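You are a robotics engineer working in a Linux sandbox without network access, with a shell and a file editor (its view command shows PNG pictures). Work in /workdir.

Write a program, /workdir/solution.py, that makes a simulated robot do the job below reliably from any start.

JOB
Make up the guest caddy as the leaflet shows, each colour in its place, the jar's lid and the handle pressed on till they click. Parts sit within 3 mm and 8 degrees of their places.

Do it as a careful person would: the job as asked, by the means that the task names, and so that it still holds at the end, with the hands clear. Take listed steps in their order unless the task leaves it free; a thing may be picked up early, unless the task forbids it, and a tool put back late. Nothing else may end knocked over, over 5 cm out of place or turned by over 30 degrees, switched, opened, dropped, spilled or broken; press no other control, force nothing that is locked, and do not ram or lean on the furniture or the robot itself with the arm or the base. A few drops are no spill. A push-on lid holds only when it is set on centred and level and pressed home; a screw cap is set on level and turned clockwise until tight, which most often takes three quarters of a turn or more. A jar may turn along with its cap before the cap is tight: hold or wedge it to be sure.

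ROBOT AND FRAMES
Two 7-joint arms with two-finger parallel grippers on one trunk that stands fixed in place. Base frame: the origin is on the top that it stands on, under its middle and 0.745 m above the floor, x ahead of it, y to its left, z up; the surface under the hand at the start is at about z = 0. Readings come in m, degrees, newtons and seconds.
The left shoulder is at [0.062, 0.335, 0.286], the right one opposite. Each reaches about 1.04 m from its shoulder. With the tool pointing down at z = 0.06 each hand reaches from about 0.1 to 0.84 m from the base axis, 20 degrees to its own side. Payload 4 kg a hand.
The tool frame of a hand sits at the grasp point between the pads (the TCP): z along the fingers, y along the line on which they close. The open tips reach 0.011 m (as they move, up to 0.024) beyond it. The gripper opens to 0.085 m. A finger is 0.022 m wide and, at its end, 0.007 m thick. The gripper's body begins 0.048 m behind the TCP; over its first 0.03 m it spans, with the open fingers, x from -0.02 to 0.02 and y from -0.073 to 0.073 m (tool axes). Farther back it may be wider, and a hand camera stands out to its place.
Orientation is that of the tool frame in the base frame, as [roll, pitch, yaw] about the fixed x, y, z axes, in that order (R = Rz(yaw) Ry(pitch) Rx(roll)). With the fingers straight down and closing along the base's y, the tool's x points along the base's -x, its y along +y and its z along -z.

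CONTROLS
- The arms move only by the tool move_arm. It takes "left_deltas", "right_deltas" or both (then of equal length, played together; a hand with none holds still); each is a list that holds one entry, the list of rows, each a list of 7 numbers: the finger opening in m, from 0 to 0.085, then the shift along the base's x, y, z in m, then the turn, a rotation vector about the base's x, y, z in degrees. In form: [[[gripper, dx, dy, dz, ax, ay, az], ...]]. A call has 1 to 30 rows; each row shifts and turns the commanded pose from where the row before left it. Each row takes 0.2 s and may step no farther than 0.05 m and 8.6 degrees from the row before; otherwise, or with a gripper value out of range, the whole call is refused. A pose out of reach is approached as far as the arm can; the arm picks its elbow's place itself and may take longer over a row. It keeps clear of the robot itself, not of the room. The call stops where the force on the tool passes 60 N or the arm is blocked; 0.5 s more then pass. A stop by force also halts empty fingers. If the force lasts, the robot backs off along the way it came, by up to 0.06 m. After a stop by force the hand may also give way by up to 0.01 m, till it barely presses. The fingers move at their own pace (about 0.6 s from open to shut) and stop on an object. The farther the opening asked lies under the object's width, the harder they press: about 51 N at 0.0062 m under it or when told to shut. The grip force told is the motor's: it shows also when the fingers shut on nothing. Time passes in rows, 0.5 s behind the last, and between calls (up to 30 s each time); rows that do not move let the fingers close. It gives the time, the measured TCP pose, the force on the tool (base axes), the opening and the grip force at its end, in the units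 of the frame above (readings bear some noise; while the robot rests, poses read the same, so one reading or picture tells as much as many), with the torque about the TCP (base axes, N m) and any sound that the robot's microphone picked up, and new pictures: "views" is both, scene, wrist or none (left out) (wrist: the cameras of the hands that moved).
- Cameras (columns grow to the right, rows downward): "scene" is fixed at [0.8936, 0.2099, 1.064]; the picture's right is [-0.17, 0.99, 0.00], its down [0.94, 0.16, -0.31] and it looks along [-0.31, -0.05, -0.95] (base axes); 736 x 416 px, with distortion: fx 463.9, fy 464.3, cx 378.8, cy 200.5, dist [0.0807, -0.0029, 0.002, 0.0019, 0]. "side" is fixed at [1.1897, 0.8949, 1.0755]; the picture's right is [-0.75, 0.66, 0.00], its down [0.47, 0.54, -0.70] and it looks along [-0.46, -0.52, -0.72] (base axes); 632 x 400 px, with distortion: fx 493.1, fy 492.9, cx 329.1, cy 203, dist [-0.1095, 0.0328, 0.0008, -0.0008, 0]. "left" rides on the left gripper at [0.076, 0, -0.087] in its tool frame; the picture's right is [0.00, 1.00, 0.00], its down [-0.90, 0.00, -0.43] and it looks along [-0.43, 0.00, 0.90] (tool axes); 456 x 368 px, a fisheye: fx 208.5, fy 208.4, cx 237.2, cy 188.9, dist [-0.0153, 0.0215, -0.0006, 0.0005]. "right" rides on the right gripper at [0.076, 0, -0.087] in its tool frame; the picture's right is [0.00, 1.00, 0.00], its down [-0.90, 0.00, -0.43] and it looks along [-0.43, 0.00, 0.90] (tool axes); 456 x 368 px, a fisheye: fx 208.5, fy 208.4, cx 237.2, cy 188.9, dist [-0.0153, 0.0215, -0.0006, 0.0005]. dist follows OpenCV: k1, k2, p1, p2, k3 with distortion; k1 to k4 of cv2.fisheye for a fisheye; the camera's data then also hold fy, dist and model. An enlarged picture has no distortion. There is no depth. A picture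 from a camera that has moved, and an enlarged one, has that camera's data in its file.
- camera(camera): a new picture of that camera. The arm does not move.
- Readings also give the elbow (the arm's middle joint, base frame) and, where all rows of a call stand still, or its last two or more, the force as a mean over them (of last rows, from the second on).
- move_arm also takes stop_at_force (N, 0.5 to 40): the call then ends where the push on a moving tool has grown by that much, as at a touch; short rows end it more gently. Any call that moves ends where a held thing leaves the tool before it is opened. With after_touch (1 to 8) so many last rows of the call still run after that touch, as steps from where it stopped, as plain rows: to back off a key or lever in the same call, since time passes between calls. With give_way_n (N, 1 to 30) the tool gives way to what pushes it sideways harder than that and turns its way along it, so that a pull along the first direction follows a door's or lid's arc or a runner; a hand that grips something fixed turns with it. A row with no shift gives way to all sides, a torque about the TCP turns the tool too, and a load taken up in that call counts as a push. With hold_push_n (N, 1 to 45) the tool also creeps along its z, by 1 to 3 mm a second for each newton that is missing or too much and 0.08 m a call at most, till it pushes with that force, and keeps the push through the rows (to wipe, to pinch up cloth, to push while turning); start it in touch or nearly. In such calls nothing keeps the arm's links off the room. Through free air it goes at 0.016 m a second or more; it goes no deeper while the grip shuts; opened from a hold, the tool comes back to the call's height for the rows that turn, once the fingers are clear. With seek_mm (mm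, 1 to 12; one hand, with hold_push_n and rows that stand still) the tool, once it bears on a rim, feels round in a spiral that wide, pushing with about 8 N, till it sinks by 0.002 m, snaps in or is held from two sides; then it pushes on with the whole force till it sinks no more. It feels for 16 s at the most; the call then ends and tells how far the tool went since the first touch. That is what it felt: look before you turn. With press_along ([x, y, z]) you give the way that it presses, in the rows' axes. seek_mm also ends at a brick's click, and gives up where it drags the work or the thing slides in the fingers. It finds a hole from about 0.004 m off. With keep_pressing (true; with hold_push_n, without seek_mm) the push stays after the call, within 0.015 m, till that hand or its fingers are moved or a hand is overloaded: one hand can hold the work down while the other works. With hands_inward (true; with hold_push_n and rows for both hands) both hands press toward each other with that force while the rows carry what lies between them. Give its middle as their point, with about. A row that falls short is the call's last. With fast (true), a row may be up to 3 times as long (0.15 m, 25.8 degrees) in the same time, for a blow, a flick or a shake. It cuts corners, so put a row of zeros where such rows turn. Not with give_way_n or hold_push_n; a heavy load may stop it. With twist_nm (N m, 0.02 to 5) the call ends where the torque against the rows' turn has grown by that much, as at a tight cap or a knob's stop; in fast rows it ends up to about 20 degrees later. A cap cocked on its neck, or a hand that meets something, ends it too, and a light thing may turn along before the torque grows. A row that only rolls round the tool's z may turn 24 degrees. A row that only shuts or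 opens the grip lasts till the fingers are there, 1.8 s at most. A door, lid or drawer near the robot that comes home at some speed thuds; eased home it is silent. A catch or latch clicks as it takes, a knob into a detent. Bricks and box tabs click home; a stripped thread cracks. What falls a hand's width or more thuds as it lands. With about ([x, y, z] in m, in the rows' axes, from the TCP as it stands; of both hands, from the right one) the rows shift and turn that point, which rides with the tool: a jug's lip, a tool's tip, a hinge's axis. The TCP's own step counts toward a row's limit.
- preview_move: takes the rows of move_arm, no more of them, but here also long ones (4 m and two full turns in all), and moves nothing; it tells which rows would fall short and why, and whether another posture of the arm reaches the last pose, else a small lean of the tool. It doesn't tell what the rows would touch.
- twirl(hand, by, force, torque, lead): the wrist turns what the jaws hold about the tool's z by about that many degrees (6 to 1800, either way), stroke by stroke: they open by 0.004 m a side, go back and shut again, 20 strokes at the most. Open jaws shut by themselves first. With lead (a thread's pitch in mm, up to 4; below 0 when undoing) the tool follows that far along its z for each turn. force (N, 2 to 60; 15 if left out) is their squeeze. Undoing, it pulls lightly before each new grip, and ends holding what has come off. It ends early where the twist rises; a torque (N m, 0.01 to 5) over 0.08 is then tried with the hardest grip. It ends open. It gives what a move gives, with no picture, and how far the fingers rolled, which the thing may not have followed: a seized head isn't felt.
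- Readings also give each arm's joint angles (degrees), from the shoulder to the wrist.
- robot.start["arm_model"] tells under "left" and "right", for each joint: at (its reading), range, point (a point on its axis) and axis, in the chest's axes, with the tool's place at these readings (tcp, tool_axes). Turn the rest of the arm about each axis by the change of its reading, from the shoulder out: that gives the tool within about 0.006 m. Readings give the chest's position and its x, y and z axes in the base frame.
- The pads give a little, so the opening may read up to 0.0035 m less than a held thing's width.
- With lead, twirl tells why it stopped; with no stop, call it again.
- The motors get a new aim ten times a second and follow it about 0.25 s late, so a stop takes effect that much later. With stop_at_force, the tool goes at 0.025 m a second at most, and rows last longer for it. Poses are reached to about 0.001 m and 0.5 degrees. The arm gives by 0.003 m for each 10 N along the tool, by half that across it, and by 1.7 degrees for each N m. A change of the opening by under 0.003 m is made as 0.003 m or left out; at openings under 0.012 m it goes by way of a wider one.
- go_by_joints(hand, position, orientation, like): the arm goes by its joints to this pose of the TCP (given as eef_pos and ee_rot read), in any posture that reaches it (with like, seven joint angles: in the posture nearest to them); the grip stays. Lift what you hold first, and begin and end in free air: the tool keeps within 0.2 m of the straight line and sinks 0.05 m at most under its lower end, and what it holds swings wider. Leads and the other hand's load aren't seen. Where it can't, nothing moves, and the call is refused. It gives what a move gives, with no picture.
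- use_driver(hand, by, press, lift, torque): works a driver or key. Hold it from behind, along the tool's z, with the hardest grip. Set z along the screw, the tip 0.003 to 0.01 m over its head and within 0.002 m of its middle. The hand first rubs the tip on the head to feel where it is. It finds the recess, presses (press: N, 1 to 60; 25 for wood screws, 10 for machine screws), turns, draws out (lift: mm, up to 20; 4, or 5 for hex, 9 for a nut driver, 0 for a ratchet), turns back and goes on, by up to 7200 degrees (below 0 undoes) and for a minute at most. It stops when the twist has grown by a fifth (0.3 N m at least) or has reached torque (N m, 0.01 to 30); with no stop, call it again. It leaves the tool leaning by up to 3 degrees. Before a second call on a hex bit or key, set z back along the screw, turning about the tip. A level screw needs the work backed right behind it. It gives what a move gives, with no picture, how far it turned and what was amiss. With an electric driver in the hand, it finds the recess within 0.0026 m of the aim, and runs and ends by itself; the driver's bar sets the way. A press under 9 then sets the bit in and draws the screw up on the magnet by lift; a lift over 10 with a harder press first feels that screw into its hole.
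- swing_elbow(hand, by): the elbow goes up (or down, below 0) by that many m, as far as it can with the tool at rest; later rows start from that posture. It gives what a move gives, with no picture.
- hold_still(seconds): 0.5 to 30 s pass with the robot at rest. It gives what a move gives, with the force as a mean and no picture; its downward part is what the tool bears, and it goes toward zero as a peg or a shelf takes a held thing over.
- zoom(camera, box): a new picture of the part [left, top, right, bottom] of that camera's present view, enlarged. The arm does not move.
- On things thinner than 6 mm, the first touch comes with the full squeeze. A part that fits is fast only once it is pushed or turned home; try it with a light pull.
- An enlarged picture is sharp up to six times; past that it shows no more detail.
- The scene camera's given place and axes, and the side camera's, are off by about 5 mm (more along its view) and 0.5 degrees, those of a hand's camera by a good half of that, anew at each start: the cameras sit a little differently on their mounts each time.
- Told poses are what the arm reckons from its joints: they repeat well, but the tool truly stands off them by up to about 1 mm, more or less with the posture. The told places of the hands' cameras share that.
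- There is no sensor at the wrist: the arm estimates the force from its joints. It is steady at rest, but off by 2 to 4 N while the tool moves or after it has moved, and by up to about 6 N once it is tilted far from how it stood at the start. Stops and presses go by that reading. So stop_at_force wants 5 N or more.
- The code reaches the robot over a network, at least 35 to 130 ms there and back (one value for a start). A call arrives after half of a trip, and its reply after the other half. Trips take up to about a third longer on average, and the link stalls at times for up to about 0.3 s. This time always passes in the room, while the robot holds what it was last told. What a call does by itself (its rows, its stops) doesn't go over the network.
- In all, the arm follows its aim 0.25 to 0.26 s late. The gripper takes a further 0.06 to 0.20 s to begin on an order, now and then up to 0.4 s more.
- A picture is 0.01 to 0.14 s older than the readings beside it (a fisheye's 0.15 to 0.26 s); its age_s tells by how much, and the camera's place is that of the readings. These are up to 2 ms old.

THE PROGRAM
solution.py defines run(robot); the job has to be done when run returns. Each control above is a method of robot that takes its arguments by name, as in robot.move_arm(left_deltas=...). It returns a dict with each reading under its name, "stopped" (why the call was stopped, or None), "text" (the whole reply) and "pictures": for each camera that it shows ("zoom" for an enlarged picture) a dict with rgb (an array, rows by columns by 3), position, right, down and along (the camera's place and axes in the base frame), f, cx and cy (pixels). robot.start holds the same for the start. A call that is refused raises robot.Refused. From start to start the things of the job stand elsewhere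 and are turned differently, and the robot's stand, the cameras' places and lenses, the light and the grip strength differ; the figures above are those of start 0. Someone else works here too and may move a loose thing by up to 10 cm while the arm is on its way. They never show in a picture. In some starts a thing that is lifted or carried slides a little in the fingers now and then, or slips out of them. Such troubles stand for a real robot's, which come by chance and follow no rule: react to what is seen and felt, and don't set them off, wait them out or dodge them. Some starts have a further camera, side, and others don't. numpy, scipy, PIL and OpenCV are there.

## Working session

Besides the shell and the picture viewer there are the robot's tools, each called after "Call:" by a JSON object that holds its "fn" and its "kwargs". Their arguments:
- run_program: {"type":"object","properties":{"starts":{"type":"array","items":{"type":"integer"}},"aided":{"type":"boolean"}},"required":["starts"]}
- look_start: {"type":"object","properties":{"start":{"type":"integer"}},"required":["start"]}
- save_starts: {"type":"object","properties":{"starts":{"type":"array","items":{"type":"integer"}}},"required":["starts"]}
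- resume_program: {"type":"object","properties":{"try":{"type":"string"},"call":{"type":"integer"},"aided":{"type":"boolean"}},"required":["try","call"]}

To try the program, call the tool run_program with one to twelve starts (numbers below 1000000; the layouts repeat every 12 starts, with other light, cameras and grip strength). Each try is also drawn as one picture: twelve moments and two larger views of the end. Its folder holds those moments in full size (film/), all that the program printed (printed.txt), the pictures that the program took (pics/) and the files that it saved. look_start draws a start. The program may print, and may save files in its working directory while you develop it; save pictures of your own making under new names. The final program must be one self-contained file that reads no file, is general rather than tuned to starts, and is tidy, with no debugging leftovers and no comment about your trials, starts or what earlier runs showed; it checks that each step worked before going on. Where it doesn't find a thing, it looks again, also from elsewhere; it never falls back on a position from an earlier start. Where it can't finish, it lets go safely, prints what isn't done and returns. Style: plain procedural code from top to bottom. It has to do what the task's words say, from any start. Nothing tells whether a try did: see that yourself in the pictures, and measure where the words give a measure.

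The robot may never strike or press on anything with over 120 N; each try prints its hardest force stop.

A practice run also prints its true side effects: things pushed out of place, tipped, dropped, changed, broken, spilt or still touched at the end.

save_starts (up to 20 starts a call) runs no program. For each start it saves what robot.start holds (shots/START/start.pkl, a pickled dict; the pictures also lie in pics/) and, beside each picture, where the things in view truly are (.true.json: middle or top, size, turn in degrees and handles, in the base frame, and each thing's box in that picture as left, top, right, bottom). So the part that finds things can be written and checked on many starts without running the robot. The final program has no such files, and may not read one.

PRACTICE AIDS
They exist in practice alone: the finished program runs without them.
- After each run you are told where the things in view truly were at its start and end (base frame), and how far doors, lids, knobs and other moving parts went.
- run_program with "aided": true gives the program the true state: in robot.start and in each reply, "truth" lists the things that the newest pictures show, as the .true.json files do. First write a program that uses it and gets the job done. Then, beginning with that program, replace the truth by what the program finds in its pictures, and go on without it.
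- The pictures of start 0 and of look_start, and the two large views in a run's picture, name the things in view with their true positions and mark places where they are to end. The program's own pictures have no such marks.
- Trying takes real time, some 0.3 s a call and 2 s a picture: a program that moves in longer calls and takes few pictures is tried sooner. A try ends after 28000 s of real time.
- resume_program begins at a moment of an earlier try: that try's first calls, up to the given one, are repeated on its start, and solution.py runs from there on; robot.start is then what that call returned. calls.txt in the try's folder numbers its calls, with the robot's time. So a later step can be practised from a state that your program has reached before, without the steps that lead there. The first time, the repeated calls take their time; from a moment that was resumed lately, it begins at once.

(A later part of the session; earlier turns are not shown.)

```bash
cd /workdir && cat src/25_find*
```

```text
# ---------------------------------------------------------------- finding things

def spot_tray(view):
    """The tray's rough pose from a far view: a wooden oblong on the mat, the long divider before it."""
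    cell = 0.005
    x, y = np.meshgrid(np.arange(0.1, 1.0, cell), np.arange(-0.7, 0.7, cell), indexing="ij")
    ground = np.stack([x, y, np.full_like(x, MAT_Z + 0.02)], -1)
    colour = np.log(pixels_at(view, view.soft, ground))
    wood = np.clip(2 * colour[..., 0] - colour[..., 1] - colour[..., 2], -0.1, 0.55)
    wood[~in_sight(view, ground.reshape(-1, 3)).reshape(x.shape)] = 0.2
    u, v = np.meshgrid(*[np.arange(-40, 41) * cell] * 2, indexing="ij")
    best = (-np.inf, None)
    for yaw in range(0, 360, 3):
        a, b = np.moveaxis(carry(frame(yaw=-yaw), np.stack([u, v, 0 * u], -1))[..., :2], -1, 0)
        inside = (np.abs(a) < 0.074) & (np.abs(b) < 0.131)
        border = (np.abs(a) < 0.105) & (np.abs(b) < 0.16) & ~inside
        front, back = [(np.abs(a - s * 0.123) < 0.008) & (np.abs(b) < 0.12) for s in (1, -1)]
        pattern = inside / inside.sum() - border / border.sum() + 0.3 * (front / front.sum() - back / back.sum())
        score = cv2.filter2D(wood, -1, pattern.astype(np.float32))
        at = np.unravel_index(score.argmax(), score.shape)
        if score[at] > best[0]:
            best = (score[at], frame(x[at], y[at], MAT_Z, yaw))
    return best[1], best[0]


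# Colours as logarithms against the mat's: red over green, blue over green, brightness.
PAINTS = {
    "pine": (0.22, -0.25, 0.42), "bamboo": (0.33, -0.41, 0.3), "brown": (0.34, -0.12, -0.25),
    "slate": (0.06, 0.1, -0.3), "white": (0.09, 0.05, 0.7), "lavender": (0.24, 0.32, 0.7),
    "green": (-0.38, -0.34, 0.03), "yellow": (0.22, -0.7, 0.3), "blue": (-0.29, 0.46, 0.08),
    "pink": (0.5, 0.21, 0.42), "teal": (-0.52, 0.03, -0.05), "red": (0.92, -0.07, -0.15),
    "orange": (0.48, -0.56, 0.3), "speckled": (0.09, 0.04, 0.33),
}
GREY = np.array([0.08, 0.05])

# The piece of a model that carries its colour, where that is not the first one.
PAINTED = {"brush": rod((0, 0, 84), 4.2, 58), "soap": block((0, 0, 11), (19, 30, 9)),
           "bottle": rod((0, 0, 42), 12.5, 40), "jar": rod((0, 0, 55), 22, 2)}

ROUND = ("bottle", "jar", "lid")

# Marks from which a fit counts as a sighting, and as beyond doubt.
SEEN, SURE = 0.6, 0.82

# The ways in which a part can rest; the first is upright.
ATTITUDES = {"box": [np.eye(4), turned(0, 90), turned(1, 90)],
             **dict.fromkeys(("bottle", "brush", "jar"), [np.eye(4), turned(0, 90)]),
             **dict.fromkeys(("long divider", "short divider", "handle"), [np.eye(4), turned(1, 90)]),
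             **dict.fromkeys(("lid", "soap"), [np.eye(4)])}
TABLE = (-0.26, -0.5), (0.19, 0.5)


def tints(soft):
    level = 2 * np.log(soft)
    return np.stack([level[..., 0] - level[..., 1], level[..., 2] - level[..., 1], level.mean(-1)], -1)


def note_mat_colour(view):
    points = carry(state.tray, [(x, y, 0) for x in (-0.1, -0.088, 0.088, 0.1) for y in np.linspace(-0.11, 0.11, 12)])
    points = points[in_sight(view, points, [(SHAPES["tray"], state.tray)])]
    if len(points):
        state.mat_tints.setdefault(view.camera, []).extend(tints(pixels_at(view, view.soft, points[None]))[0])


def paint_match(soft, mat, colour):
    """How like that colour the picture's values are, from 0 to 1. Paint may look paler, most of all where it glares."""
    paint, tint = np.array(PAINTS[colour]), tints(soft) - mat
    hue, chroma = paint[:2] - GREY, tint[..., :2] - GREY
    vivid = np.hypot(*hue)
    glare = np.clip((soft.max(-1) - 232) / 10, 0, 1)
    if vivid < 0.1:
        bleached = np.clip((soft.min(-1) - 232) / 20, 0, 1)[..., None]
        return np.exp(-0.5 * (((tint - paint + bleached * (mat + paint) * (1, 1, 0)) / (0.065, 0.065, 0.4)) ** 2).sum(-1))
    share, across = chroma @ hue / vivid ** 2, chroma @ (-hue[1], hue[0]) / vivid
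    pale = (share - 1) / (0.25 + 0.03 / vivid + 0.25 * glare * (share < 1))
    miss = pale ** 2 + (across / (0.05 + 0.08 * vivid + 0.06 * glare)) ** 2 + ((tint[..., 2] - paint[2]) / (0.4 + 0.2 * vivid)) ** 2
    return np.exp(-0.5 * miss) * np.clip(share / 0.15 - 0.8, 0, 1)


def likeness(view, points, colour):
    """How like that colour the view is at the points."""
    alike = paint_match(pixels_at(view, view.soft, points), np.median(state.mat_tints[view.camera], 0), colour)
    if colour == "speckled":
        nearby = [pixels_at(view, view.soft, points + step)[..., 1] for step in CORNERS * (1.5 * MM, 1.5 * MM, 0.5 * MM)]
        alike *= np.minimum(np.std(nearby, 0) / 4, 1)
    return alike


def colour_match(part, pose, views, cover=()):
    middle, half = extent(PAINTED.get(part.kind, SHAPES[part.kind][0]))
    points = carry(pose, middle + np.random.default_rng(0).uniform(-0.7, 0.7, (150, 3)) * half)
    cover = [*cover, (SHAPES["brush"][2:], pose)] if part.kind == "brush" else cover
    found = np.concatenate([likeness(view, points[None], part.colour)[0][in_sight(view, points, cover)]
                            for view in views])
    return found.mean() if len(found) > 20 else 0.0


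def ground_under(point):
    x, y, _ = carry(inverse(state.tray), point)
    if abs(x) < 0.064 and abs(y) < 0.121:
        return MAT_Z + (FLOOR - 1) * MM
    return MAT_Z if -0.143 < x < 0.154 and abs(y) < 0.409 else 0.0


def lowest(shape, pose):
    """The height of a model's lowest point."""
    up, lows = np.abs(pose[2, :3]), []
    for piece in filter(extent, shape):
        middle, half = extent(piece)
        drops = up * half
        if piece[0] in ("rod", "drum"):
            drops = drops[piece[4]], np.linalg.norm(np.delete(drops, piece[4]))
        lows.append(carry(pose, middle)[2] - sum(drops))
    return min(lows)


def lying(kind, attitude):
    """The pose of a model that rests in that attitude on the plane z = 0, its middle over the origin."""
    shape = SHAPES[kind]
    return frame(*-carry(attitude, bounds(shape)[0])[:2], -lowest(shape, attitude)) @ attitude


def seen_from_above(part, views, grid, heights, top):
    """Maps over the grid: how much of each column has the part's colour, and the edges at height top.

    An edge is a complex number: its strength, and twice the direction across it.
    """
    size = grid.shape[:2]
    column, edges, seen = np.zeros(size), np.zeros(size, complex), np.full(size, 0.01)
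    for view in views:
        layer = grid + (0, 0, top)
        coarse = layer[::4, ::4]
        sight = in_sight(view, coarse.reshape(-1, 3)).reshape(coarse.shape[:2]).astype(float)
        if sight.any():
            sight = cv2.resize(sight, size[::-1], interpolation=cv2.INTER_NEAREST)
            dx, dy = np.gradient(pixels_at(view, view.soft, layer), axis=(0, 1))
            slope = ((dx + 1j * dy) ** 2).sum(2)
            edges += sight * slope / (np.abs(slope) + 40)
            column += sight * np.mean([likeness(view, layer + (0, 0, z - top), part.colour) for z in heights], 0)
            seen += sight
    return [image.astype(np.float32) for image in (column / seen, edges.real / seen, edges.imag / seen)]


def spot(part, views, low, high, attitude, count):
    """The likeliest poses of a part in that attitude, scored by its colour and the outline of its top.

    low and high are the corners of the patch to search, in the tray's frame.
    """
    cell, shape = 0.002, SHAPES[part.kind]
    piece = PAINTED.get(part.kind, shape[0])
    rest = lying(part.kind, attitude)
    middle, half = carry(rest, extent(piece)[0]), np.abs(rest[:3, :3]) @ extent(piece)[1]
    rest = frame(*-middle[:2]) @ rest
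    round_top = piece[0] != "box" and abs(rest[2, piece[4]]) > 0.9
    rim, along = outline(shape, carry(inverse(rest), (0, 0, 9)), cell)
    rim, along = carry(rest, rim), along @ rest[:3, :3].T
    top = rim[np.abs(along[:, 2]) < 0.5, 2].max() if part.kind != "handle" else middle[2]
    keep = (np.abs(along[:, 2]) < 0.5) & (np.abs(rim[:, 2] - top) < 0.004)
    rim, along = rim[keep], along[keep]
    size = int((max(np.hypot(*half[:2]), np.hypot(*rim[:, :2].T).max()) + 0.01) / cell)
    x, y = np.meshgrid(*[np.arange(a - half.max(), b + half.max(), cell) for a, b in zip(low, high)], indexing="ij")
    grid = carry(state.tray, np.stack([x, y, 0 * x - MAT_Z], -1))
    ground = MAT_Z if np.allclose(attitude, np.eye(4)) else MAT_Z / 2
    column, *edges = seen_from_above(part, views, grid, ground + middle[2] + half[2] * np.array([-0.7, 0, 0.8]),
                                     ground + top)
    offsets = np.stack(np.meshgrid(*[np.arange(-size, size + 1) * cell] * 2, 0, indexing="ij"), -1)[:, :, 0]
    yaws = [0] if round_top else np.arange(0, 360, 2.5 if size > 30 else 6)
    yaws = yaws if part.kind in ("bottle", "brush") else yaws[:(len(yaws) + 1) // 2]
    score, best_yaw = np.zeros(x.shape, np.float32), np.zeros(x.shape)
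    for yaw in yaws:
        local = np.abs(carry(frame(yaw=-yaw), offsets)[..., :2])
        outside = np.linalg.norm(local, axis=2) - half[0] if round_top else (local - half[:2]).max(2)
        inside, border = [cv2.filter2D(column, -1, np.float32(mask / mask.sum()))
                          for mask in (outside < 0, (outside > 0.001) & (outside < 0.008))]
        pattern = np.zeros(outside.shape, np.complex64)
        cells = np.rint(carry(frame(yaw=yaw), rim)[:, :2] / cell + size).astype(int)
        np.add.at(pattern, tuple(cells.T), -((along[:, 0] + 1j * along[:, 1]) * np.exp(1j * yaw * DEG)) ** 2 / len(rim))
        outline_match = cv2.filter2D(edges[0], -1, pattern.real) + cv2.filter2D(edges[1], -1, pattern.imag)
        now = np.sqrt(np.maximum(inside, 0)) * (outline_match + 0.5 * (inside - border))
        best_yaw[now > score], score = yaw, np.maximum(score, now)
    for other, pose in standing_models(part):
        local = carry(frame(*-bounds(other)[0]) @ inverse(pose), grid + (0, 0, MAT_Z + 0.01))
        score[(np.abs(local) < bounds(other)[1] + 0.004).all(2)] = 0
    found = []
    while len(found) < count and score.max() > 0.05:
        at = np.unravel_index(score.argmax(), score.shape)
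        place = frame(x[at], y[at], ground_under(grid[at]) - MAT_Z, best_yaw[at])
        found.append((state.tray @ place @ rest, score[at]))
        score[np.hypot(x - x[at], y - y[at]) < max(0.02, 0.7 * half[:2].max())] = 0
    return found


def models_near(pose, without):
    return [model for model in standing_models(without) if np.linalg.norm(model[1][:2, 3] - pose[:2, 3]) < 0.2]


def bristle_match(part, pose, views):
    """How well the views show the coloured head and the white bristles where that pose has them."""
    head, bristles = SHAPES["brush"][1:]
    spread, match = np.random.default_rng(0).uniform(-0.8, 0.8, (80, 3)), 0.0
    for view in views:
        for piece, other, own in ((head, bristles, 1), (bristles, head, -1)):
            points = carry(pose, piece[1] + spread * piece[2])
            points = points[in_sight(view, points, [([other], pose)])]
            if len(points) > 5:
                match += own * likeness(view, points[None], part.colour).mean()
                match -= own * likeness(view, points[None], "white").mean()
    return match


def judge(part, pose, views, doubt):
    """Fits a part to the views from a rough pose. Returns a mark from 0 to 1 and the pose."""
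    shape, cover, doubt = SHAPES[part.kind], models_near(pose, part), np.array(doubt, float)
    if part.kind in ROUND and tilt_of(pose) < 20:
        doubt[5] = 0
    pose, support = fit(shape, pose, views, doubt, cover=cover)
    if part.kind == "brush block":
        crosswise = fit(shape, pose @ frame(yaw=90), views, (2, 2, 2, 1, 1, 2), cover=cover)
        pose, support = crosswise if crosswise[1] > support else (pose, support)
    if part.kind == "brush":
        spin = max(range(0, 360, 20), key=lambda spin: bristle_match(part, pose @ frame(yaw=spin), views))
        if 30 < spin < 330:
            spun = fit(shape, pose @ frame(yaw=spin), views, (3, 3, 3, 1, 1, 25), pose @ frame(z=0.07), cover)
            pose, support = spun if spun[1] > support - 0.06 else (pose, support)
    sunk = min(map(ground_under, box_round(shape, pose, 0))) - lowest(shape, pose)
    if sunk > 0.6 * MM:
        pose, held_up = fit(shape, raised(pose, sunk), views, np.minimum(doubt, (3, 3, 0, 0, 0, 2)), cover=cover)
        support = max(held_up, support - 0.05 * sunk / MM)
    return support * min(1, colour_match(part, pose, views, cover) / 0.19), pose


def best_of(findings):
    return max(findings, key=lambda finding: finding[0], default=(0.0, None))


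def examine(part, pose, camera, *doubts):
    """Measures a part in an enlarged picture, with the wider doubts if need be. Returns a mark and the pose."""
    view, best = look_at(camera, box_round(SHAPES[part.kind], pose, 0.014)), (0.0, pose)
    for doubt in doubts:
        if best[0] < SURE:
            found = judge(part, pose, [view], doubt)
            best = found if found[0] > best[0] + 0.08 else best
    return best


def search(part, views, low, high, attitudes=None):
    """Looks for a part in a patch, first upright, then tipped over. Returns a mark and the likeliest pose.

    Each likely pose is tested in an enlarged picture from the camera of the last view.
    """
    best = (0.0, None)
    for attitude in attitudes or ATTITUDES.get(part.kind, ATTITUDES["box"]):
        for rough, score in spot(part, views, low, high, attitude, 4):
            mark, pose = judge(part, rough, views, (6, 6, 3, 0, 0, 6))
            if mark > 0.45:
                mark, pose = examine(part, pose, views[-1].camera, (4, 4, 4, 2, 2, 25 if part.kind == "brush" else 4))
                note('    search', part.name, score, mark, step_between(np.eye(4), inverse(state.tray) @ pose) / (MM, MM, MM, 1, 1, 1))
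            best = best_of([best, (mark + min(score, 0.5) / 4 - 0.1, pose)])
            if best[0] > SURE:
                return best
    return best


def inside(shape, pose, points):
    """Which of the points lie within a model's solid pieces."""
    local, within = carry(inverse(pose), points), np.zeros(len(points), bool)
    for piece in filter(extent, shape):
        away = np.abs(local - extent(piece)[0]) / extent(piece)[1]
        slim = np.linalg.norm(np.delete(away, piece[4], 1), axis=1) < 1 if piece[0] in ("rod", "drum") else True
        within |= (away < 1).all(1) & slim
    return within


def clues(view, colour):
    """Maps of a view: how like white and how like that colour it is, and for eight directions how far each pixel
    lies from an edge of that direction: from any, and from one that borders on the colour.
    """
    mat = np.median(state.mat_tints[view.camera], 0)
    alike = np.minimum([2 * paint_match(view.soft, mat, paint) for paint in (colour, "white")], 1)
    dx, dy = (cv2.Sobel(view.soft, cv2.CV_32F, *order) for order in ((1, 0), (0, 1)))
    edges = cv2.Canny(np.int16(dx), np.int16(dy), 15, 30, L2gradient=True) > 0
    direction = np.angle(-((dx + 1j * dy) ** 2).sum(2))
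    return alike, np.array([[cv2.distanceTransform(np.uint8(~mask | (np.cos(direction - k * np.pi / 4) < 0.83)), cv2.DIST_L2, 3)
                             for k in range(8)] for mask in (edges, edges & (cv2.dilate(alike[0], np.ones((5, 5))) > 0.5))])


def outlines(shape, sides, count):
    """For each side from which a model is seen: so many points of its outline, and points a little farther along it."""
    table = []
    for eye in bounds(shape)[0] + 0.3 * sides:
        points, along = outline(shape, eye, 3 * MM)
        seen = np.flatnonzero(~hidden_by(shape, np.eye(4), eye, points))
        some = seen[np.linspace(0, len(seen) - 1, count).astype(int)]
        table.append(np.vstack([points[some], points[some] + MM * along[some]]))
    return np.float32(table - bounds(shape)[0])


def mould(part, views, point):
    """Rough poses of a part that lies any way near a point.

    They are bred from random ones, for filling the space that has its colour and for lying on edges in every view.
    """
    shape, cell, chance = SHAPES[part.kind], 0.004, np.random.default_rng(0)
    middle, half = bounds(shape)
    low = np.r_[point[:2] - 0.08 - half.max(), -2 * cell]
    size = (np.array([2 * (point[0] - low[0])] * 2 + [0.18]) / cell).astype(int)
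    cells = low + cell * (np.indices(size).reshape(3, -1).T + 0.5)
    cover = models_near(frame(*point), part)
    sights, maps = [in_sight(view, cells, cover) for view in views], [clues(view, part.colour) for view in views]
    blocked = np.any([inside(*model, cells) for model in cover if model[1] is not (part.host and part.host.pose)], 0)
    blocked |= cells[:, 2] < ground_under(point) - 0.006
    odds = 1.0 - blocked
    for view, sight in zip(views, sights):
        odds *= np.where(sight, np.minimum(likeness(view, cells.reshape(size[0], -1, 3), part.colour).ravel(), 0.5) + 0.04, 0.15)
    sides = Rotation.random(400, 0).apply(UP)
    table, nearest_side = outlines(shape, sides, 48), cKDTree(sides)
    painted, white = extent(PAINTED.get(part.kind, shape[0])), np.arange(32) < 8 * (part.kind == "brush")
    spans = np.where(white[:, None, None], extent(shape[-1]) if white.any() else 0, painted)
    probes = spans[:, 0] - middle + chance.uniform(-0.8, 0.8, (32, 3)) * spans[:, 1]

    def rate(places, turns, blur):
        turns, score = turns.as_matrix().transpose(0, 2, 1), 0
        for view, sight, (alike, distance) in zip(views, sights, maps):
            toward = view.pose[:3, 3] - places
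            reach = np.linalg.norm(toward, axis=1, keepdims=True)
            rim = table[nearest_side.query(np.einsum("nij,nj->ni", turns, toward / reach))[1]]
            points = np.hstack([probes @ turns, rim @ turns]) + places[:, None]
            index = np.ravel_multi_index(((points[:, :80] - low) / cell).astype(int).T, size, "clip")
            pixels = project(view.lens, view.pose, points).T
            direction = np.rint(np.arctan2(*(pixels[::-1, 80:] - pixels[::-1, 32:80])) * 8 / np.pi).astype(int) % 8
            x, y = (np.clip(pixels[k, :80] + 0.5, 0, alike.shape[2 - k] - 1).astype(int) for k in (0, 1))
            near = 1 / (1 + (distance[:, direction, y[32:], x[32:]] * reach.T / view.lens["f"] / blur) ** 2)
            marks = np.vstack([alike[1 * white[:, None], y[:32], x[:32]], 0.3 * near[0] + 0.7 * near[1]])
            score += (np.where(sight[index], marks, 0.25) - blocked[index]).mean(0)
        return score / len(views)

    count = 24000
    faces = Rotation.create_group("O")[chance.integers(0, 24, count)]
    faces[:count // 3] = Rotation.identity(count // 3)
    leans = Rotation.from_rotvec(chance.normal(0, 0.45, (count, 3)) * chance.uniform(0, 1, (count, 1)))
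    turns = leans * Rotation.from_euler("z", chance.uniform(0, 360, count), degrees=True) * faces
    places = cells[chance.choice(len(cells), count, p=odds ** 2 / (odds ** 2).sum())] - turns.apply(painted[0] - middle)
    order = np.argsort(-np.concatenate([rate(places[k], turns[k], 0.006) for k in np.split(np.arange(count), 6)]))
    for stage in range(30):
        spread, kept = 0.93 ** stage, int(240 * 0.93 ** stage)
        jolt = chance.normal(0, spread, (kept, 24, 6)) * chance.uniform(0, 1, (kept, 24, 6)) ** 2
        jolt[:, 0] = 0
        jolt, order = jolt.reshape(-1, 6), np.repeat(order[:kept], 24)
        places = places[order] + 0.02 * jolt[:, :3]
        turns = turns[order] * Rotation.from_rotvec(0.02 * jolt[:, 3:] / np.maximum(np.hypot(np.roll(half, 1), np.roll(half, 2)), 0.02))
        scores = rate(places, turns, 0.001 + 0.005 * spread)
        order = scores.reshape(kept, 24).argmax(1) + 24 * np.arange(kept)
        order = order[np.argsort(-scores[order])]
    poses = []
    for k in order:
        pose = twist(np.r_[places[k], turns[k].as_rotvec()]) @ frame(*-middle)
        corners = box_round(shape, pose, 0)
        if all(cKDTree(box_round(shape, other, 0)).query(corners)[0].max() > 0.01 for other in poses):
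            poses.append(pose)
            note('   mould', scores[k])
    return poses[:5]


def far_views(low, high):
    """Enlarged pictures of a patch from the scene camera."""
    edges = np.linspace(low[1], high[1], int((high[1] - low[1]) / 0.4) + 2)
    return [look_at("scene", carry(state.tray, [(x, y, z) for x in (low[0], high[0]) for y in (a - 0.03, b + 0.03)
                                                for z in (0, 0.12)])) for a, b in zip(edges, edges[1:])]
```

```bash
cd /workdir && cat src/30_motion*
```

```text
# ---------------------------------------------------------------- moving

SLIDE = 0.016


def tool_pose(hand):
    pose = np.eye(4)
    pose[:3, :3] = Rotation.from_euler("xyz", state.now[hand + "_ee_rot"], degrees=True).as_matrix()
    pose[:3, 3] = state.now[hand + "_eef_pos"]
    return pose


def other_hand(hand):
    return HANDS[hand == "left"]


def width_of(hand):
    return float(np.clip(state.now[hand + "_width"], 0, OPEN))


def step_between(start, end):
    return np.r_[end[:3, 3] - start[:3, 3], turn_between(start, end)]


def stepped(pose, step):
    """The pose shifted by step[:3] and turned in its place by step[3:] (degrees), in base axes."""
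    pose = pose.copy()
    pose[:3, :3] = Rotation.from_rotvec(step[3:], degrees=True).as_matrix() @ pose[:3, :3]
    pose[:3, 3] += step[:3]
    return pose


def send(hand, steps, **options):
    """One call of the arm, with the opening that the hand was last given. Returns why it stopped."""
    rows = [[float(state.opening[hand]), *map(float, step)] for step in steps]
    ask("move_arm", **{hand + "_deltas": [rows]}, views="none", **options)
    return state.now["stopped"]


def wrist_of(pose):
    return carry(pose, (0, 0, -HAND_LENGTH))


def high_elbow(hand, pose):
    """The highest place that the elbow can have with the tool at that pose."""
    axis = wrist_of(pose) - SHOULDER[hand]
    length = np.linalg.norm(axis)
    axis, along = axis / length, (UPPER_ARM ** 2 - FOREARM ** 2 + length ** 2) / (2 * length)
    up = UP - axis[2] * axis
    return SHOULDER[hand] + along * axis + np.sqrt(max(UPPER_ARM ** 2 - along ** 2, 0)) * up / np.linalg.norm(up)


def lift_elbow(hand):
    """Swings the elbow back up when it has sagged to the side, where the arm could brush the leaflet."""
    elbow, axis = state.now[hand + "_elbow"] - SHOULDER[hand], wrist_of(tool_pose(hand)) - SHOULDER[hand]
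    axis /= np.linalg.norm(axis)
    out = elbow - (elbow @ axis) * axis
    sag = np.linalg.norm(out) * np.hypot(*axis[:2]) - out[2]
    if sag > 0.012:
        ask("swing_elbow", hand=hand, by=float(sag))


def spaced(poses):
    """The steps from pose to pose, cut to what the arm takes in one row."""
    steps = []
    for step in map(step_between, poses, poses[1:]):
        count = int(max(np.linalg.norm(step[:3]) / 0.035, np.linalg.norm(step[3:]) / 7)) + 1
        steps += [step / count] * count
    return steps


def follow(hand, poses):
    """Moves the tool through free air, straight from pose to pose. Returns why it stopped, if it did."""
    path = list(accumulate(spaced([tool_pose(hand), *poses]), stepped, initial=tool_pose(hand)))
    for leg in np.array_split(path[1:], len(path) // 18 + 1):
        if send(hand, spaced([tool_pose(hand), *leg])):
            return state.now["stopped"]
        lift_elbow(hand)
    return None


def settle(hand, goal, within=0.25):
    """Brings the tool exactly to a pose in free air, to within so many mm.

    The arm skips steps under a millimetre or half a degree, so it goes out and comes back.
    """
    detour = np.array([3 * MM, 3 * MM, 5 * MM, 1.5, 1.5, 1.5])
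    for _ in range(5):
        miss = step_between(tool_pose(hand), goal)
        if np.abs(miss[:3] * (1, 1, 0.5)).max() < within * MM and np.abs(miss[3:]).max() < within / 2:
            return
        path = [tool_pose(hand), stepped(goal, detour), raised(goal, detour[2]), raised(goal, detour[2] / 2), goal, goal]
        if send(hand, spaced(path)):
            return


def creep(hand, shift, force):
    """Goes by that shift, slowly at both ends, or till it meets that force. Returns why it stopped, if it did."""
    depth = np.linalg.norm(shift)
    shares = np.ones(int(np.clip(depth / (2.2 * MM), 1, 26)))
    shares[8:-4] += max(0, depth / (2.2 * MM) - len(shares)) / max(1, len(shares) - 12)
    return send(hand, np.outer(shares / shares.sum(), np.r_[shift, 0, 0, 0]), stop_at_force=force)


def draw(hand, shift):
    """Goes by that shift at an easy pace, as out of a hole."""
    count = int(np.linalg.norm(shift) / 0.008) + 1
    return send(hand, np.tile(np.r_[shift, 0, 0, 0] / count, (count, 1)))


def pause(hand):
    send(hand, np.zeros((2, 6)))


def set_opening(hand, opening):
    state.opening[hand] = float(np.clip(opening, 0, OPEN))
    pause(hand)


def bearing(hand, point):
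    return np.degrees(np.arctan2(*(point[:2] - SHOULDER[hand][:2])[::-1]))


def wrist_turn(hand, pose):
    """The tool's heading from the arm's line, from -360 to 0; the wrist's stop lies at both ends."""
    return (yaw_of(pose) - bearing(hand, wrist_of(pose))) % 360 - 360


def stretch(hand, pose):
    return np.linalg.norm(wrist_of(pose) - SHOULDER[hand])


def reaches(hand, pose):
    """Whether the arm gets there with its elbow up and its wrist's joints clear of their stops."""
    if not 0.3 < stretch(hand, pose) < ARM_REACH:
        return False
    x, y, z = (wrist_of(pose) - high_elbow(hand, pose)) @ pose[:3, :3] / FOREARM
    return -0.38 < z < 0.97 and abs(np.arctan2(y, x)) < 160 * DEG


def leaflet_gap(hand, pose):
    """How near the middle line of the arm comes to the leaflet."""
    joints = carry(inverse(state.tray), [SHOULDER[hand], high_elbow(hand, pose), wrist_of(pose)])
    return LEAFLET.query(np.linspace(joints[:2], joints[1:], 15))[0].min()


def top_points(shape, pose, spacing=3 * MM):
    """Points all over the upward faces of a model."""
    found = []
    for piece in filter(extent, shape):
        middle, half = extent(piece)
        k = np.abs(pose[2, :3]).argmax()
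        spans = [np.linspace(-h, h, int(2 * h / spacing) + 2) for h in half]
        spans[k] = half[k] * np.sign(pose[2, k])
        points = np.stack(np.meshgrid(*spans), -1).reshape(-1, 3)
        if piece[0] in ("rod", "drum") and piece[4] == k:
            flat = np.arange(3) != k
            points[:, flat] *= piece[2] / np.maximum(np.linalg.norm(points[:, flat], axis=1), piece[2])[:, None]
        found.append(middle + points)
    return carry(pose, np.vstack(found))


def frame_points(shape):
    """Points along the edges of the boxes round a model's pieces."""
    boxes = [("box", *extent(piece)) for piece in shape if extent(piece)]
    return outline(boxes, None, 0.012)[0]


def standing_models(without=None):
    """Model and pose of the tray and of every part that has been found and is not in a hand."""
    parts = [p for p in state.parts if p.pose is not None and p is not without and not p.hand]
    return [(SHAPES["tray"], state.tray)] + [(SHAPES[p.kind], p.pose) for p in parts]


def load_of(hand):
    return next((part for part in state.parts if part.hand == hand), None)


def obstacles(without=None):
    """Points on top of all that the working hand has to keep clear of, the other hand with a load included."""
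    models = standing_models(without) + [(STANDS["tray"], state.tray)]
    models += [(STANDS[part.kind], part.stand) for part in state.parts if part.stand is not None]
    for part in state.parts:
        if part.hand not in (None, state.working):
            models.append((gripper_shape(part.width), part.pose @ inverse(part.in_hand)))
            models += [(SHAPES[part.kind], part.pose)] * (part is not without)
    leaflet = [carry(state.tray, LEAFLET.data - (back, 0, 0)) for back in (0, 0.05, 0.1)]
    return np.vstack([top_points(*model) for model in models] + leaflet)


def route(hand, goal, grounds):
    """Poses from here to the goal, high enough for the hand and its load, which may slide, to clear the ground."""
    start, load = tool_pose(hand), load_of(hand)
    body = frame_points(gripper_shape(state.opening[hand]))
    if load:
        carried = carry(load.in_hand, frame_points(SHAPES[load.kind]))
        body = np.vstack([body, carried, carried - SLIDE * start[2, :3]])
    roll = state.now[hand + "_joint angles"][6]
    turn, told_turn = wrist_turn(hand, start), -180 - roll if hand == "left" else roll - 180
    turn += 360 * round((told_turn - turn) / 360)
    spin = bearing(hand, wrist_of(goal)) + wrist_turn(hand, goal) - bearing(hand, wrist_of(start)) - turn
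    rest = step_between(stepped(start, np.r_[0, 0, 0, 0, 0, spin]), goal)
    count = int(max(np.linalg.norm(rest[:2]) / 0.025, abs(spin) / 6, np.linalg.norm(rest[3:]) / 4)) + 2
    poses = [stepped(stepped(stepped(start, np.r_[0, 0, 0, 0, 0, spin]), rest * share),
                     np.r_[0, 0, 0, 0, 0, spin * (share - 1)]) for share in np.linspace(0, 1, count)]
    heights = []
    for pose in poses:
        points = carry(pose, body)
        cells = np.clip((points[:, :2] / 0.005 + 250).astype(int), 0, 499)
        heights.append(pose[2, 3] + (grounds[cells[:, 0], cells[:, 1]] - points[:, 2]).max() + 0.015)
    heights[0], heights[-1] = max(heights[0], start[2, 3]), max(heights[-1], goal[2, 3])
    heights = np.minimum(np.maximum.accumulate(heights), np.maximum.accumulate(heights[::-1])[::-1])
    return [raised(pose, height - pose[2, 3]) for pose, height in zip(poses, heights)] + [goal]


def ground_map():
    """Heights of all that stands on the table, in cells of 5 mm, spread by a safe margin."""
    grounds = np.full((500, 500), state.least_height, np.float32)
    points = obstacles()
    cells = np.clip((points[:, :2] / 0.005 + 250).astype(int), 0, 499)
    np.maximum.at(grounds, tuple(cells.T), points[:, 2])
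    return cv2.dilate(grounds, cv2.getStructuringElement(cv2.MORPH_ELLIPSE, (11, 11)))


def travel(hand, goal):
    """Goes to the goal over all that is in the way, and higher after a stop. Ends early if the load is lost."""
    for extra in (0, 0.04, 0.08):
        stop = follow(hand, route(hand, goal, ground_map() + extra))
        if not stop or "left the tool" in stop:
            return
    raise Stuck("the arm is blocked")


def parking_pose(hand):
    side = np.sign(SHOULDER[hand][1])
    return pointing_down(0.38, side * 0.6, 0.36, side * 40 - 90)


def use(hand):
    """Makes this the working hand and gets the other one out of its way, unless that holds a part out to it."""
    if state.working not in (None, hand) and not load_of(state.working):
        travel(state.working, parking_pose(state.working))
    state.working = hand


def viewing_pose(hand, point, height, turn, ahead=0.03):
    """A pose from which the hand's camera sees the point, with the wrist turned that far."""
    pose = pointing_down(*point[:2], height, bearing(hand, point) + turn)
    pose = pose @ frame(-ahead)
    away = pose[:2, 3] - SHOULDER[hand][:2]
    limit = np.sqrt((ARM_REACH - 0.003) ** 2 - (height + HAND_LENGTH - SHOULDER[hand][2]) ** 2)
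    pose[:2, 3] = SHOULDER[hand][:2] + away * np.clip(np.linalg.norm(away), 0.3, limit) / np.linalg.norm(away)
    return pose


# ---------------------------------------------------------------- truing the cameras on the tray

def see_tray(camera):
    """The tray's pose as a camera sees it, how well the model fits, and the view.

    One edge of a wall is easily taken for the other, so the fit is also tried a wall's thickness aside.
    """
    shape = SHAPES["tray"]
    view = look_at(camera, box_round(shape, state.tray, 0.03))
    pose = fit(shape, state.tray, [view], (28, 28, 12, 1, 1, 5))[0]
    fits = [fit(shape, pose @ frame(x, y), [view], (5, 5, 5, 0.6, 0.6, 1)) for x, y in product((0, -0.009, 0.009), repeat=2)]
    return (*max(fits, key=lambda found: found[1]), view)


def true_hand_camera(hand):
    """Finds how the camera sits on the hand, and the tray's place, from looks at four headings."""
    shape = SHAPES["tray"]
    marks = np.array([(x, y, 0.03) for x in (-0.07, 0, 0.07) for y in (-0.13, 0, 0.13)])
    fits = []
    for turn, along in ((-45, 0.05), (-135, -0.05), (-225, 0.05), (-315, -0.05)):
        travel(hand, viewing_pose(hand, carry(state.tray, (0, along, 0)), 0.21, turn))
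        pause(hand)
        fits.append(see_tray(hand))
        if fits[-1][1] > SEEN:
            state.tray = frame(*fits[-1][0][:2, 3], MAT_Z, yaw_of(fits[-1][0]))
    views = [view for _, _, view in fits]
    for doubt in ((4, 4, 3, 0.6, 0.6, 0.8), (2, 2, 2, 0.5, 0.5, 0.5), (1, 1, 1, 0.3, 0.3, 0.3)):
        least = max(SEEN, max(support for _, support, _ in fits) - 0.13)
        sights = [(view, project(view.lens, view.pose, carry(pose, marks))) for pose, support, view in fits if support > least]
        if len(sights) < 3:
            return False

        def misses(guess):
            points = carry(state.tray @ frame(guess[6], guess[7], 0, guess[8]), marks)
            pixels = [project(view.lens, view.told @ twist(guess[:6]), points) - seen for view, seen in sights]
            return np.r_[np.ravel(pixels), guess[:3] / (5 * MM), guess[3:6] / (0.5 * DEG)]

        guess = least_squares(misses, np.zeros(9), loss="soft_l1", f_scale=0.5).x
        state.mount[hand], state.tray = twist(guess[:6]), state.tray @ frame(guess[6], guess[7], 0, guess[8])
        for view in views:
            view.pose = view.told @ state.mount[hand]
        fits = [(*fit(shape, state.tray, [view], doubt), view) for view in views]
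    for view in views:
        note_mat_colour(view)
    note('trued', hand, guess[:3] / MM, guess[3:6] / DEG, np.abs(misses(np.r_[guess[:6], 0, 0, 0])).max(), [round(f[1], 2) for f in fits])
    return np.abs(guess[3:6]).max() < 1.3 * DEG


def true_fixed_camera(camera):
    seen, support, view = see_tray(camera)
    if support > SEEN:
        view.pose = state.tray @ inverse(seen) @ view.pose
        state.mount[camera] = inverse(view.told) @ view.pose
        note_mat_colour(view)
    return support > SEEN
```

```bash
cd /workdir && cat src/40_plan*
```

```text
# ---------------------------------------------------------------- choosing a grasp

# Headings of the jaws in a part's frame: closing along its x, along its y, or any way.
ALONG_X, ALONG_Y, ANY_WAY = (90, 270), (0, 180), range(0, 360, 15)

# Ways to take a part from its top, the better first: the headings of the jaws, the width between
# them, and where the finger tips' middle lies: y and z (mm).
GRIPS = {
    "long divider": [(ALONG_X, 6, y, 13) for y in (0, -15, 15, -52, 52)],
    "short divider": [(ALONG_X, 6, s * y, z) for y, z in ((19, 13), (28, 13), (45, 20)) for s in (-1, 1)],
    "bottle block": [(*across, 0, z) for z in (22, 32, 35.5) for across in ((ALONG_X, 58), (ALONG_Y, 82))],
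    "brush block": [(across, 58, 0, z) for z in (22, 32, 35.5) for across in (ALONG_X, ALONG_Y)],
    "dish": [(*across, 0, z) for z in (22, 32, 35.5) for across in ((ALONG_Y, 82), (ALONG_X, 58))],
    "bottle": [(ANY_WAY, 27, 0, 37), (ANY_WAY, 27, 0, 47), (ANY_WAY, 22, 0, 68)],
    "brush": [(ALONG_Y, 9.2, 0, 106)],
    "jar": [(ANY_WAY, 56, 0, z) for z in (32, 45.5)],
    "lid": [(ANY_WAY, 55, 0, 2.5)],
    "soap": [(*across, 0, z) for z in (3, 9.5) for across in ((ALONG_X, 40), (ALONG_Y, 62))],
    "carton": [(ALONG_X, 55, 0, 50), (ALONG_X, 55, 0, 57), (ALONG_Y, 40, 0, 55)],
    "handle": [(ALONG_X, 18, 0, z) for z in (109, 115)],
}
BAR = 126

# Heights over a part's underside at which the finger tips are clear of what stands round its place (mm).
# A part that is held lower is let go there, well inside its place, and slides the last bit.
WALLS = {"bottle block": [35.5], "brush block": [35.5], "dish": [35.5], "jar": [35.5, 45.5], "bottle": [46], "soap": [7.5]}


def first_plan(plans):
    return next(filter(None, plans), None)


def symmetries(kind):
    return [frame(yaw=yaw) for yaw in range(0, 360, 15 if kind in ROUND else 360 if kind == "brush" else 180)]


def grasps(part, lean):
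    """The tool's poses in the part's frame, leaning by that much to either side, each with its width and rank.

    The tool leans about the jaws' line, but about the bar on the handle.
    """
    for rank, (headings, width, y, z) in enumerate(GRIPS[part.kind]):
        z = max(z, 2.3 + 11 * np.sin(lean * DEG))
        pivot, axis = (BAR, 0) if part.kind == "handle" else (z, 1)
        for heading, side in product(headings, {lean, -lean}):
            tool = frame(0, y * MM, pivot * MM, heading) @ turned(1, 180) @ turned(axis, side)
            yield backed(tool, tip_of(width * MM) - (pivot - z) * MM), width * MM, rank


def side_grasps(part):
    """Like grasps, but from the side, for a slim part that lies: across a shaft or on a divider's edges."""
    if part.kind == "brush":
        upward = np.degrees(np.arctan2(part.pose[2, 1], part.pose[2, 0]))
        spots = [(frame(0, 0, z * MM, upward + spin), rank + abs(spin) / 30) for rank, z in enumerate((45, 25, 62))
                 for spin in (0, -15, 15, -30, 30)]
        width, rolls, depths = 0.01, (0, 180), (0.009, 0.0037)
    elif part.kind == "handle":
        spots = [(frame(0, y * MM, 0.125, yaw), abs(y) / 80) for y in (-75, 75, -100, 100) for yaw in (0, 180)]
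        width, rolls, depths = 0.008, (90, 270), (0.009, 0.005)
    else:
        end = bounds(SHAPES[part.kind])[1][1]
        spots = [(frame(yaw=yaw) @ frame(0, s * share * end, 0.017), rank) for rank, share in enumerate((0.8, 0.67, 0.55))
                 for s in (-1, 1) for yaw in (0, 180)]
        width, rolls, depths = 0.034, (90, 270), (0.009, 0.0018)
    for (spot_, rank), roll, depth in product(spots, rolls, depths):
        for lean in (0, -25, 25) if part.kind == "brush" else (0,):
            tips = spot_ @ turned(1, lean - 90) @ frame(yaw=roll)
            yield backed(tips, tip_of(width) - depth), width, rank / 2 + abs(lean) / 25 + (depth < 0.009) / 2


def upper_faces(part):
    """Frames in a compact part's middle with z upward out of one of its faces and y along a span that fits the jaws.

    Each comes with the part's half sizes along its axes.
    """
    middle, half = bounds(SHAPES[part.kind])
    round_ = part.kind in ROUND
    upward = np.degrees(np.arctan2(part.pose[2, 1], part.pose[2, 0]))
    spins = (0,) if not round_ else (upward,) if 45 < tilt_of(part.pose) < 135 else (0, 30, 60)
    for spin, turn in product(spins, Rotation.create_group("O")):
        face, sizes = frame(*middle, spin) @ twist(np.r_[0, 0, 0, turn.as_rotvec()]), np.abs(turn.inv().apply(half))
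        if (part.pose @ face)[2, 2] > 0.65 and sizes[1] < 0.0415 and not (round_ and abs(face[2, 1]) > 0.5):
            yield face, sizes


def face_grasps(face, sizes, lean):
    """Like grasps, but from that face, and no deeper than the pads are long."""
    width, (sin, cos) = np.ceil(2 * sizes[1] / MM - 0.05) * MM, np.abs(turned(2, lean)[1, :2])
    depth = min(sizes[0] * sin + sizes[2] * cos, sizes[2] / cos + 0.015)
    return [(backed(face @ turned(1, 180 + lean), tip_of(width) - min(beyond, 0.036 - depth)), width, rank / 2)
            for rank, beyond in enumerate((0.008, 0.002, -0.005))]


def clearance(tool, width, opening, points):
    """The least gap between the points and the room that the hand sweeps on its way to that pose.

    A gap ahead of the hand counts fourfold, as the way in is watched by force.
    """
    near = np.linalg.norm(points[:, :2] - tool[:2, 3], axis=1) < 0.13 + 0.3 * np.hypot(*tool[:2, 2])
    local = carry(inverse(tool), points[near]) - (0, 0, tip_of(width) - tip_of(opening))
    least = 0.01
    for _, middle, half in gripper_shape(opening):
        gap = np.abs(local - middle) - half
        gap[:, 2] = 4 * (local[:, 2] - middle[2] - half[2])
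        corners = carry(tool, middle + CORNERS * half + (0, 0, tip_of(width) - tip_of(opening)))
        least = min(least, gap.max(1).min(initial=1), 4 * (corners[:, 2].min() - ground_under(corners.mean(0))))
    return least


def ease(hand, tool, width, opening, points):
    """How well the hand can work at a pose: above 0 if it can, and higher with room and reach to spare."""
    wound = abs(wrist_turn(hand, tool) + 180)
    if tool[2, 2] > -0.6 or wound > 160 or not (reaches(hand, tool) and reaches(hand, raised(tool, 0.06))):
        return -1.0
    gap = min(clearance(tool, width, opening, points) / MM, (leaflet_gap(hand, tool) - 0.055) / MM / 4)
    if gap < 0.3:
        return -1.0
    return 3 + min(gap, 5) - max(0, stretch(hand, tool) - 0.6) * 10 - max(0, wound - 110) / 60 - wound / 1000


def release_opening(width):
    return float(np.clip(width + 5 * MM, 0.013, OPEN))


def ways_to_take(part, pose, choices, hands):
    """Those of the grasps with which one of the hands can take the part at that pose."""
    points, ways = obstacles(part), []
    for hand in hands:
        for grasp, width, rank in choices:
            for opening in (min(OPEN, width + 13 * MM), min(OPEN, width + 6 * MM)):
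                taking = ease(hand, pose @ grasp, width, opening, points)
                if taking > 0:
                    ways.append(SimpleNamespace(part=part, pose=pose, hand=hand, grasp=grasp, width=width, rank=rank,
                                                opening=opening, taking=taking + 150 * (opening - width)))
    return ways


def best_plan(ways, goals, purpose):
    """The best pair of a way to take a part and a goal to put it at, or None."""
    points, best, known = ways and obstacles(ways[0].part), None, {}
    for way in ways:
        tips = carry(way.grasp, (0, 0, tip_of(way.width)))[2]
        for goal, wall in product(goals, WALLS.get(way.part.kind, [0]) if purpose == "place" else [0]):
            slide = max(0, wall * MM - tips)
            tool = raised(goal @ way.grasp, slide)
            key = (way.hand, way.width, *np.rint(tool[:3].ravel() * 5000).astype(int))
            if key not in known:
                known[key] = ease(way.hand, tool, way.width, release_opening(way.width), points)
            merit = min(way.taking, known[key] + 2) + 0.3 * (way.taking + known[key]) - way.rank - 30 * slide
            merit += (way.hand == state.working) / 2 - np.linalg.norm(turn_between(way.pose, goal)) / 150
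            if known[key] > 0 and (not best or merit > best.merit):
                best = SimpleNamespace(**vars(way), goal=goal, slide=slide, merit=merit, purpose=purpose)
    return best


def goal_of(part):
    """Where a part is to be, given where the thing that takes it is."""
    if not part.host:
        return state.tray @ part.place
    return (part.host.pose if part.host.done else goal_of(part.host)) @ part.place


def direct_plan(part, pose, hands=HANDS):
    """A way to bring the part straight to its place. The handle is taken aslant, or its bar hides its legs from the camera."""
    goals = [goal_of(part) @ turn for turn in symmetries(part.kind)]
    leans = (15, 30, 45, 0) if part.kind == "handle" else (0,)
    return first_plan(best_plan(ways_to_take(part, pose, list(grasps(part, lean)), hands), goals, "place") for lean in leans)


def free_spots(part, attitude=np.eye(4)):
    """Poses for the part on the mat with room round them, the best first and well apart."""
    near, rest = cKDTree(obstacles(part)[:, :2]), lying(part.kind, attitude)
    x, y = np.meshgrid(np.arange(-0.11, 0.13, 0.02), np.arange(-0.38, 0.39, 0.02))
    half = box_round(SHAPES[part.kind], rest, 0).max(0)
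    footprint = np.stack(np.meshgrid(np.linspace(-1, 1, 11), np.linspace(-1, 1, 11), 0), -1).reshape(-1, 3) * half
    spots = []
    for yaw in (0,) if part.kind in ROUND and tilt_of(attitude) < 45 else (0, 90, 45, 135):
        points = np.c_[x.ravel(), y.ravel(), 0 * x.ravel()][:, None] + carry(frame(yaw=yaw), footprint)
        on_mat = (np.abs(points[..., :2] - (0.005, 0)) < (0.143, 0.404)).all(2)
        in_tray = (np.abs(points[..., :2]) < (0.08, 0.14)).all(2)
        room = near.query(carry(state.tray, points)[..., :2])[0].min(1) * (on_mat & ~in_tray).all(1)
        spots += [(min(r, 0.04) - 0.03 * np.hypot(a, b) - 0.2 * max(0, a - 0.06), a, b, yaw) for r, a, b in zip(room, x.flat, y.flat) if r > 0.01]
    chosen = []
    for _, a, b, yaw in sorted(spots, reverse=True):
        if all(np.hypot(a - other[0], b - other[1]) > 0.035 or yaw != other[3] for other in chosen):
            chosen.append((a, b, 0, yaw))
    return [state.tray @ frame(*spot_) @ rest for spot_ in chosen]


def rests(part):
    """Poses in which the part can be left standing: in its own stand, or free on the mat if it stands by itself."""
    stand = [] if part.stand is None else [part.stand]
    return stand if part.kind in ("brush", "handle") else stand + free_spots(part)


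def rest_plan(ways, rest):
    kind = "bottle" if ways[0].part.kind == "brush" else ways[0].part.kind
    return best_plan(ways, [rest @ turn for turn in symmetries(kind)], "rest")


def ferry_plan(part, hands=HANDS):
    """A way to stand the part upright where a hand can take it from to its place."""
    places = [rest for rest in rests(part) if np.linalg.norm((rest - part.pose)[:3, 3]) > 0.01 or tilt_of(part.pose) > 10]
    for lean in (0, 15, 30, 45)[part.kind == "handle":]:
        ways = sorted(ways_to_take(part, part.pose, list(grasps(part, lean)), hands), key=lambda way: way.rank - way.taking)
        within = [rest for rest in places if any(stretch(way.hand, raised(rest, 0.1) @ turned(1, 180)) < 0.85 for way in ways)]
        for rest in within[:60]:
            plan = rest_plan(ways[:40], rest)
            if plan and plan.merit > 5 and direct_plan(part, plan.goal):
                return plan
    return None


def offering_way(hand, part, grasp, inward):
    """The poses by which a hand turns from pointing down till it holds the part upright out to the other, or None.

    It ends pointing that many degrees inward from straight ahead.
    """
    side = np.sign(SHOULDER[hand][1])
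    tool = frame(yaw=-side * inward - np.degrees(np.arctan2(grasp[1, 2], grasp[0, 2]))) @ grasp
    tool[:3, 3] = 0.42, -0.12 * side, max(0.29, 0.37 - sum(bounds(SHAPES[part.kind]))[2] + grasp[2, 3])
    down = Rotation.align_vectors([-UP], [tool[:3, 2]])[0].as_rotvec(degrees=True)
    poses = [stepped(tool, share * np.r_[0, 0.15 * side, 0, down]) for share in np.linspace(1, 0, 10)]
    return poses if all(reaches(hand, pose) and leaflet_gap(hand, pose) > 0.075 for pose in poses) else None


def taking_over_plan(part):
    """How the working hand can take the part from the other one. A divider is set down, to be taken afresh."""
    taker = [state.working]
    return "divider" in part.kind and ferry_plan(part, taker) or direct_plan(part, part.pose, taker)


def supposing(part, working, planner, **changes):
    """What the planner would make of the part after those changes, with that hand at work."""
    before = vars(part).copy(), state.working
    vars(part).update(changes)
    state.working = working
    plan = planner(part)
    vars(part).update(before[0])
    state.working = before[1]
    return plan


def side_ways(part):
    """The ways to take a slim part that lies, the better first."""
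    ways = ways_to_take(part, part.pose, list(side_grasps(part)), HANDS)
    return sorted(ways, key=lambda way: way.rank - way.taking + 3 * (way.hand == placing_hand(part)))


def offer_plan(part):
    """A way to take a slim part that lies, so that the other hand can then take it from its top."""
    for way, inward in product(side_ways(part)[:8], (90, 110, 70)):
        poses, in_hand = offering_way(way.hand, part, way.grasp, inward), inverse(way.grasp)
        if poses and supposing(part, other_hand(way.hand), taking_over_plan, hand=way.hand, width=way.width,
                               in_hand=in_hand, pose=poses[-1] @ in_hand):
            return SimpleNamespace(**vars(way), merit=way.taking, purpose="offer", inward=inward)
    return None


def either_way(part, rest):
    """A resting pose, and the same turned end for end."""
    middle = frame(*carry(rest, bounds(SHAPES[part.kind])[0]))
    return [middle @ frame(yaw=yaw) @ inverse(middle) @ rest for yaw in (0, 180)]


def turning_plan(part):
    """A way to turn a tipped compact part round, or roll it over, so that it can then be stood upright.

    Failing that, any such move, after which the part lies free.
    """
    moves, fallback = [], None
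    for (face, sizes), lean in product(upper_faces(part), (0, 25, -25, 45, -45)):
        ways = ways_to_take(part, part.pose, face_grasps(face, sizes, lean), HANDS)
        for roll in (0, -2 * lean)[:bool(ways) * (1 + (abs(lean) == 45))]:
            attitude = turned(1, roll) @ inverse(face)
            merit = max(way.taking - way.rank for way in ways) - abs(lean) / 20 - 20 * (tilt_of(attitude) > 135)
            moves.append((merit, ways, attitude))
    for _, ways, attitude in sorted(moves, key=lambda move: -move[0])[:12]:
        for goal in (goal for spot_ in free_spots(part, attitude)[:16] for goal in either_way(part, spot_)):
            plan = best_plan(ways, [goal], "rest")
            if plan and plan.merit > 5:
                fallback = fallback or plan
                next_ways = ways_to_take(part, goal, list(grasps(part, 45)), HANDS)
                if any(way.taking > 5 for way in next_ways) and supposing(part, plan.hand, ferry_plan, pose=goal):
                    return plan
    return fallback


def laying_plan(part):
    """A way to lay a slim part where the hand that is not to place it can take it up for the other."""
    for way in side_ways(part)[:3]:
        attitude = turned(1, 180) @ inverse(way.grasp)
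        giver = other_hand(placing_hand(part))
        spots = [spot_ for spot_ in free_spots(part, attitude) if stretch(giver, frame(*spot_[:2, 3]) @ turned(1, 180)) < 0.66]
        for spot_ in spots[:12]:
            plan = best_plan([way], either_way(part, spot_), "rest")
            if plan and supposing(part, giver, offer_plan, pose=plan.goal):
                return plan
    return None


def placing_hand(part):
    return min(HANDS, key=lambda hand: np.linalg.norm(goal_of(part)[:3, 3] - SHOULDER[hand]))


def own_plan(part):
    """The next move with the part itself toward its place, the simplest first."""
    plan = direct_plan(part, part.pose) or ferry_plan(part)
    if part.kind in STANDS:
        return plan or offer_plan(part) or laying_plan(part)
    return plan or turning_plan(part)


def clearing_plan(part):
    """A neighbour that stands in the way of taking the part, and a way to stand it elsewhere."""
    loose = [other for other in state.parts if other is not part and other.pose is not None and not other.done]
    for other in sorted(loose, key=lambda other: np.linalg.norm(middle_of(other) - middle_of(part)))[:4]:
        plan = supposing(other, state.working, lambda _: own_plan(part), pose=None) and ferry_plan(other)
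        if plan:
            return plan
    return None
```

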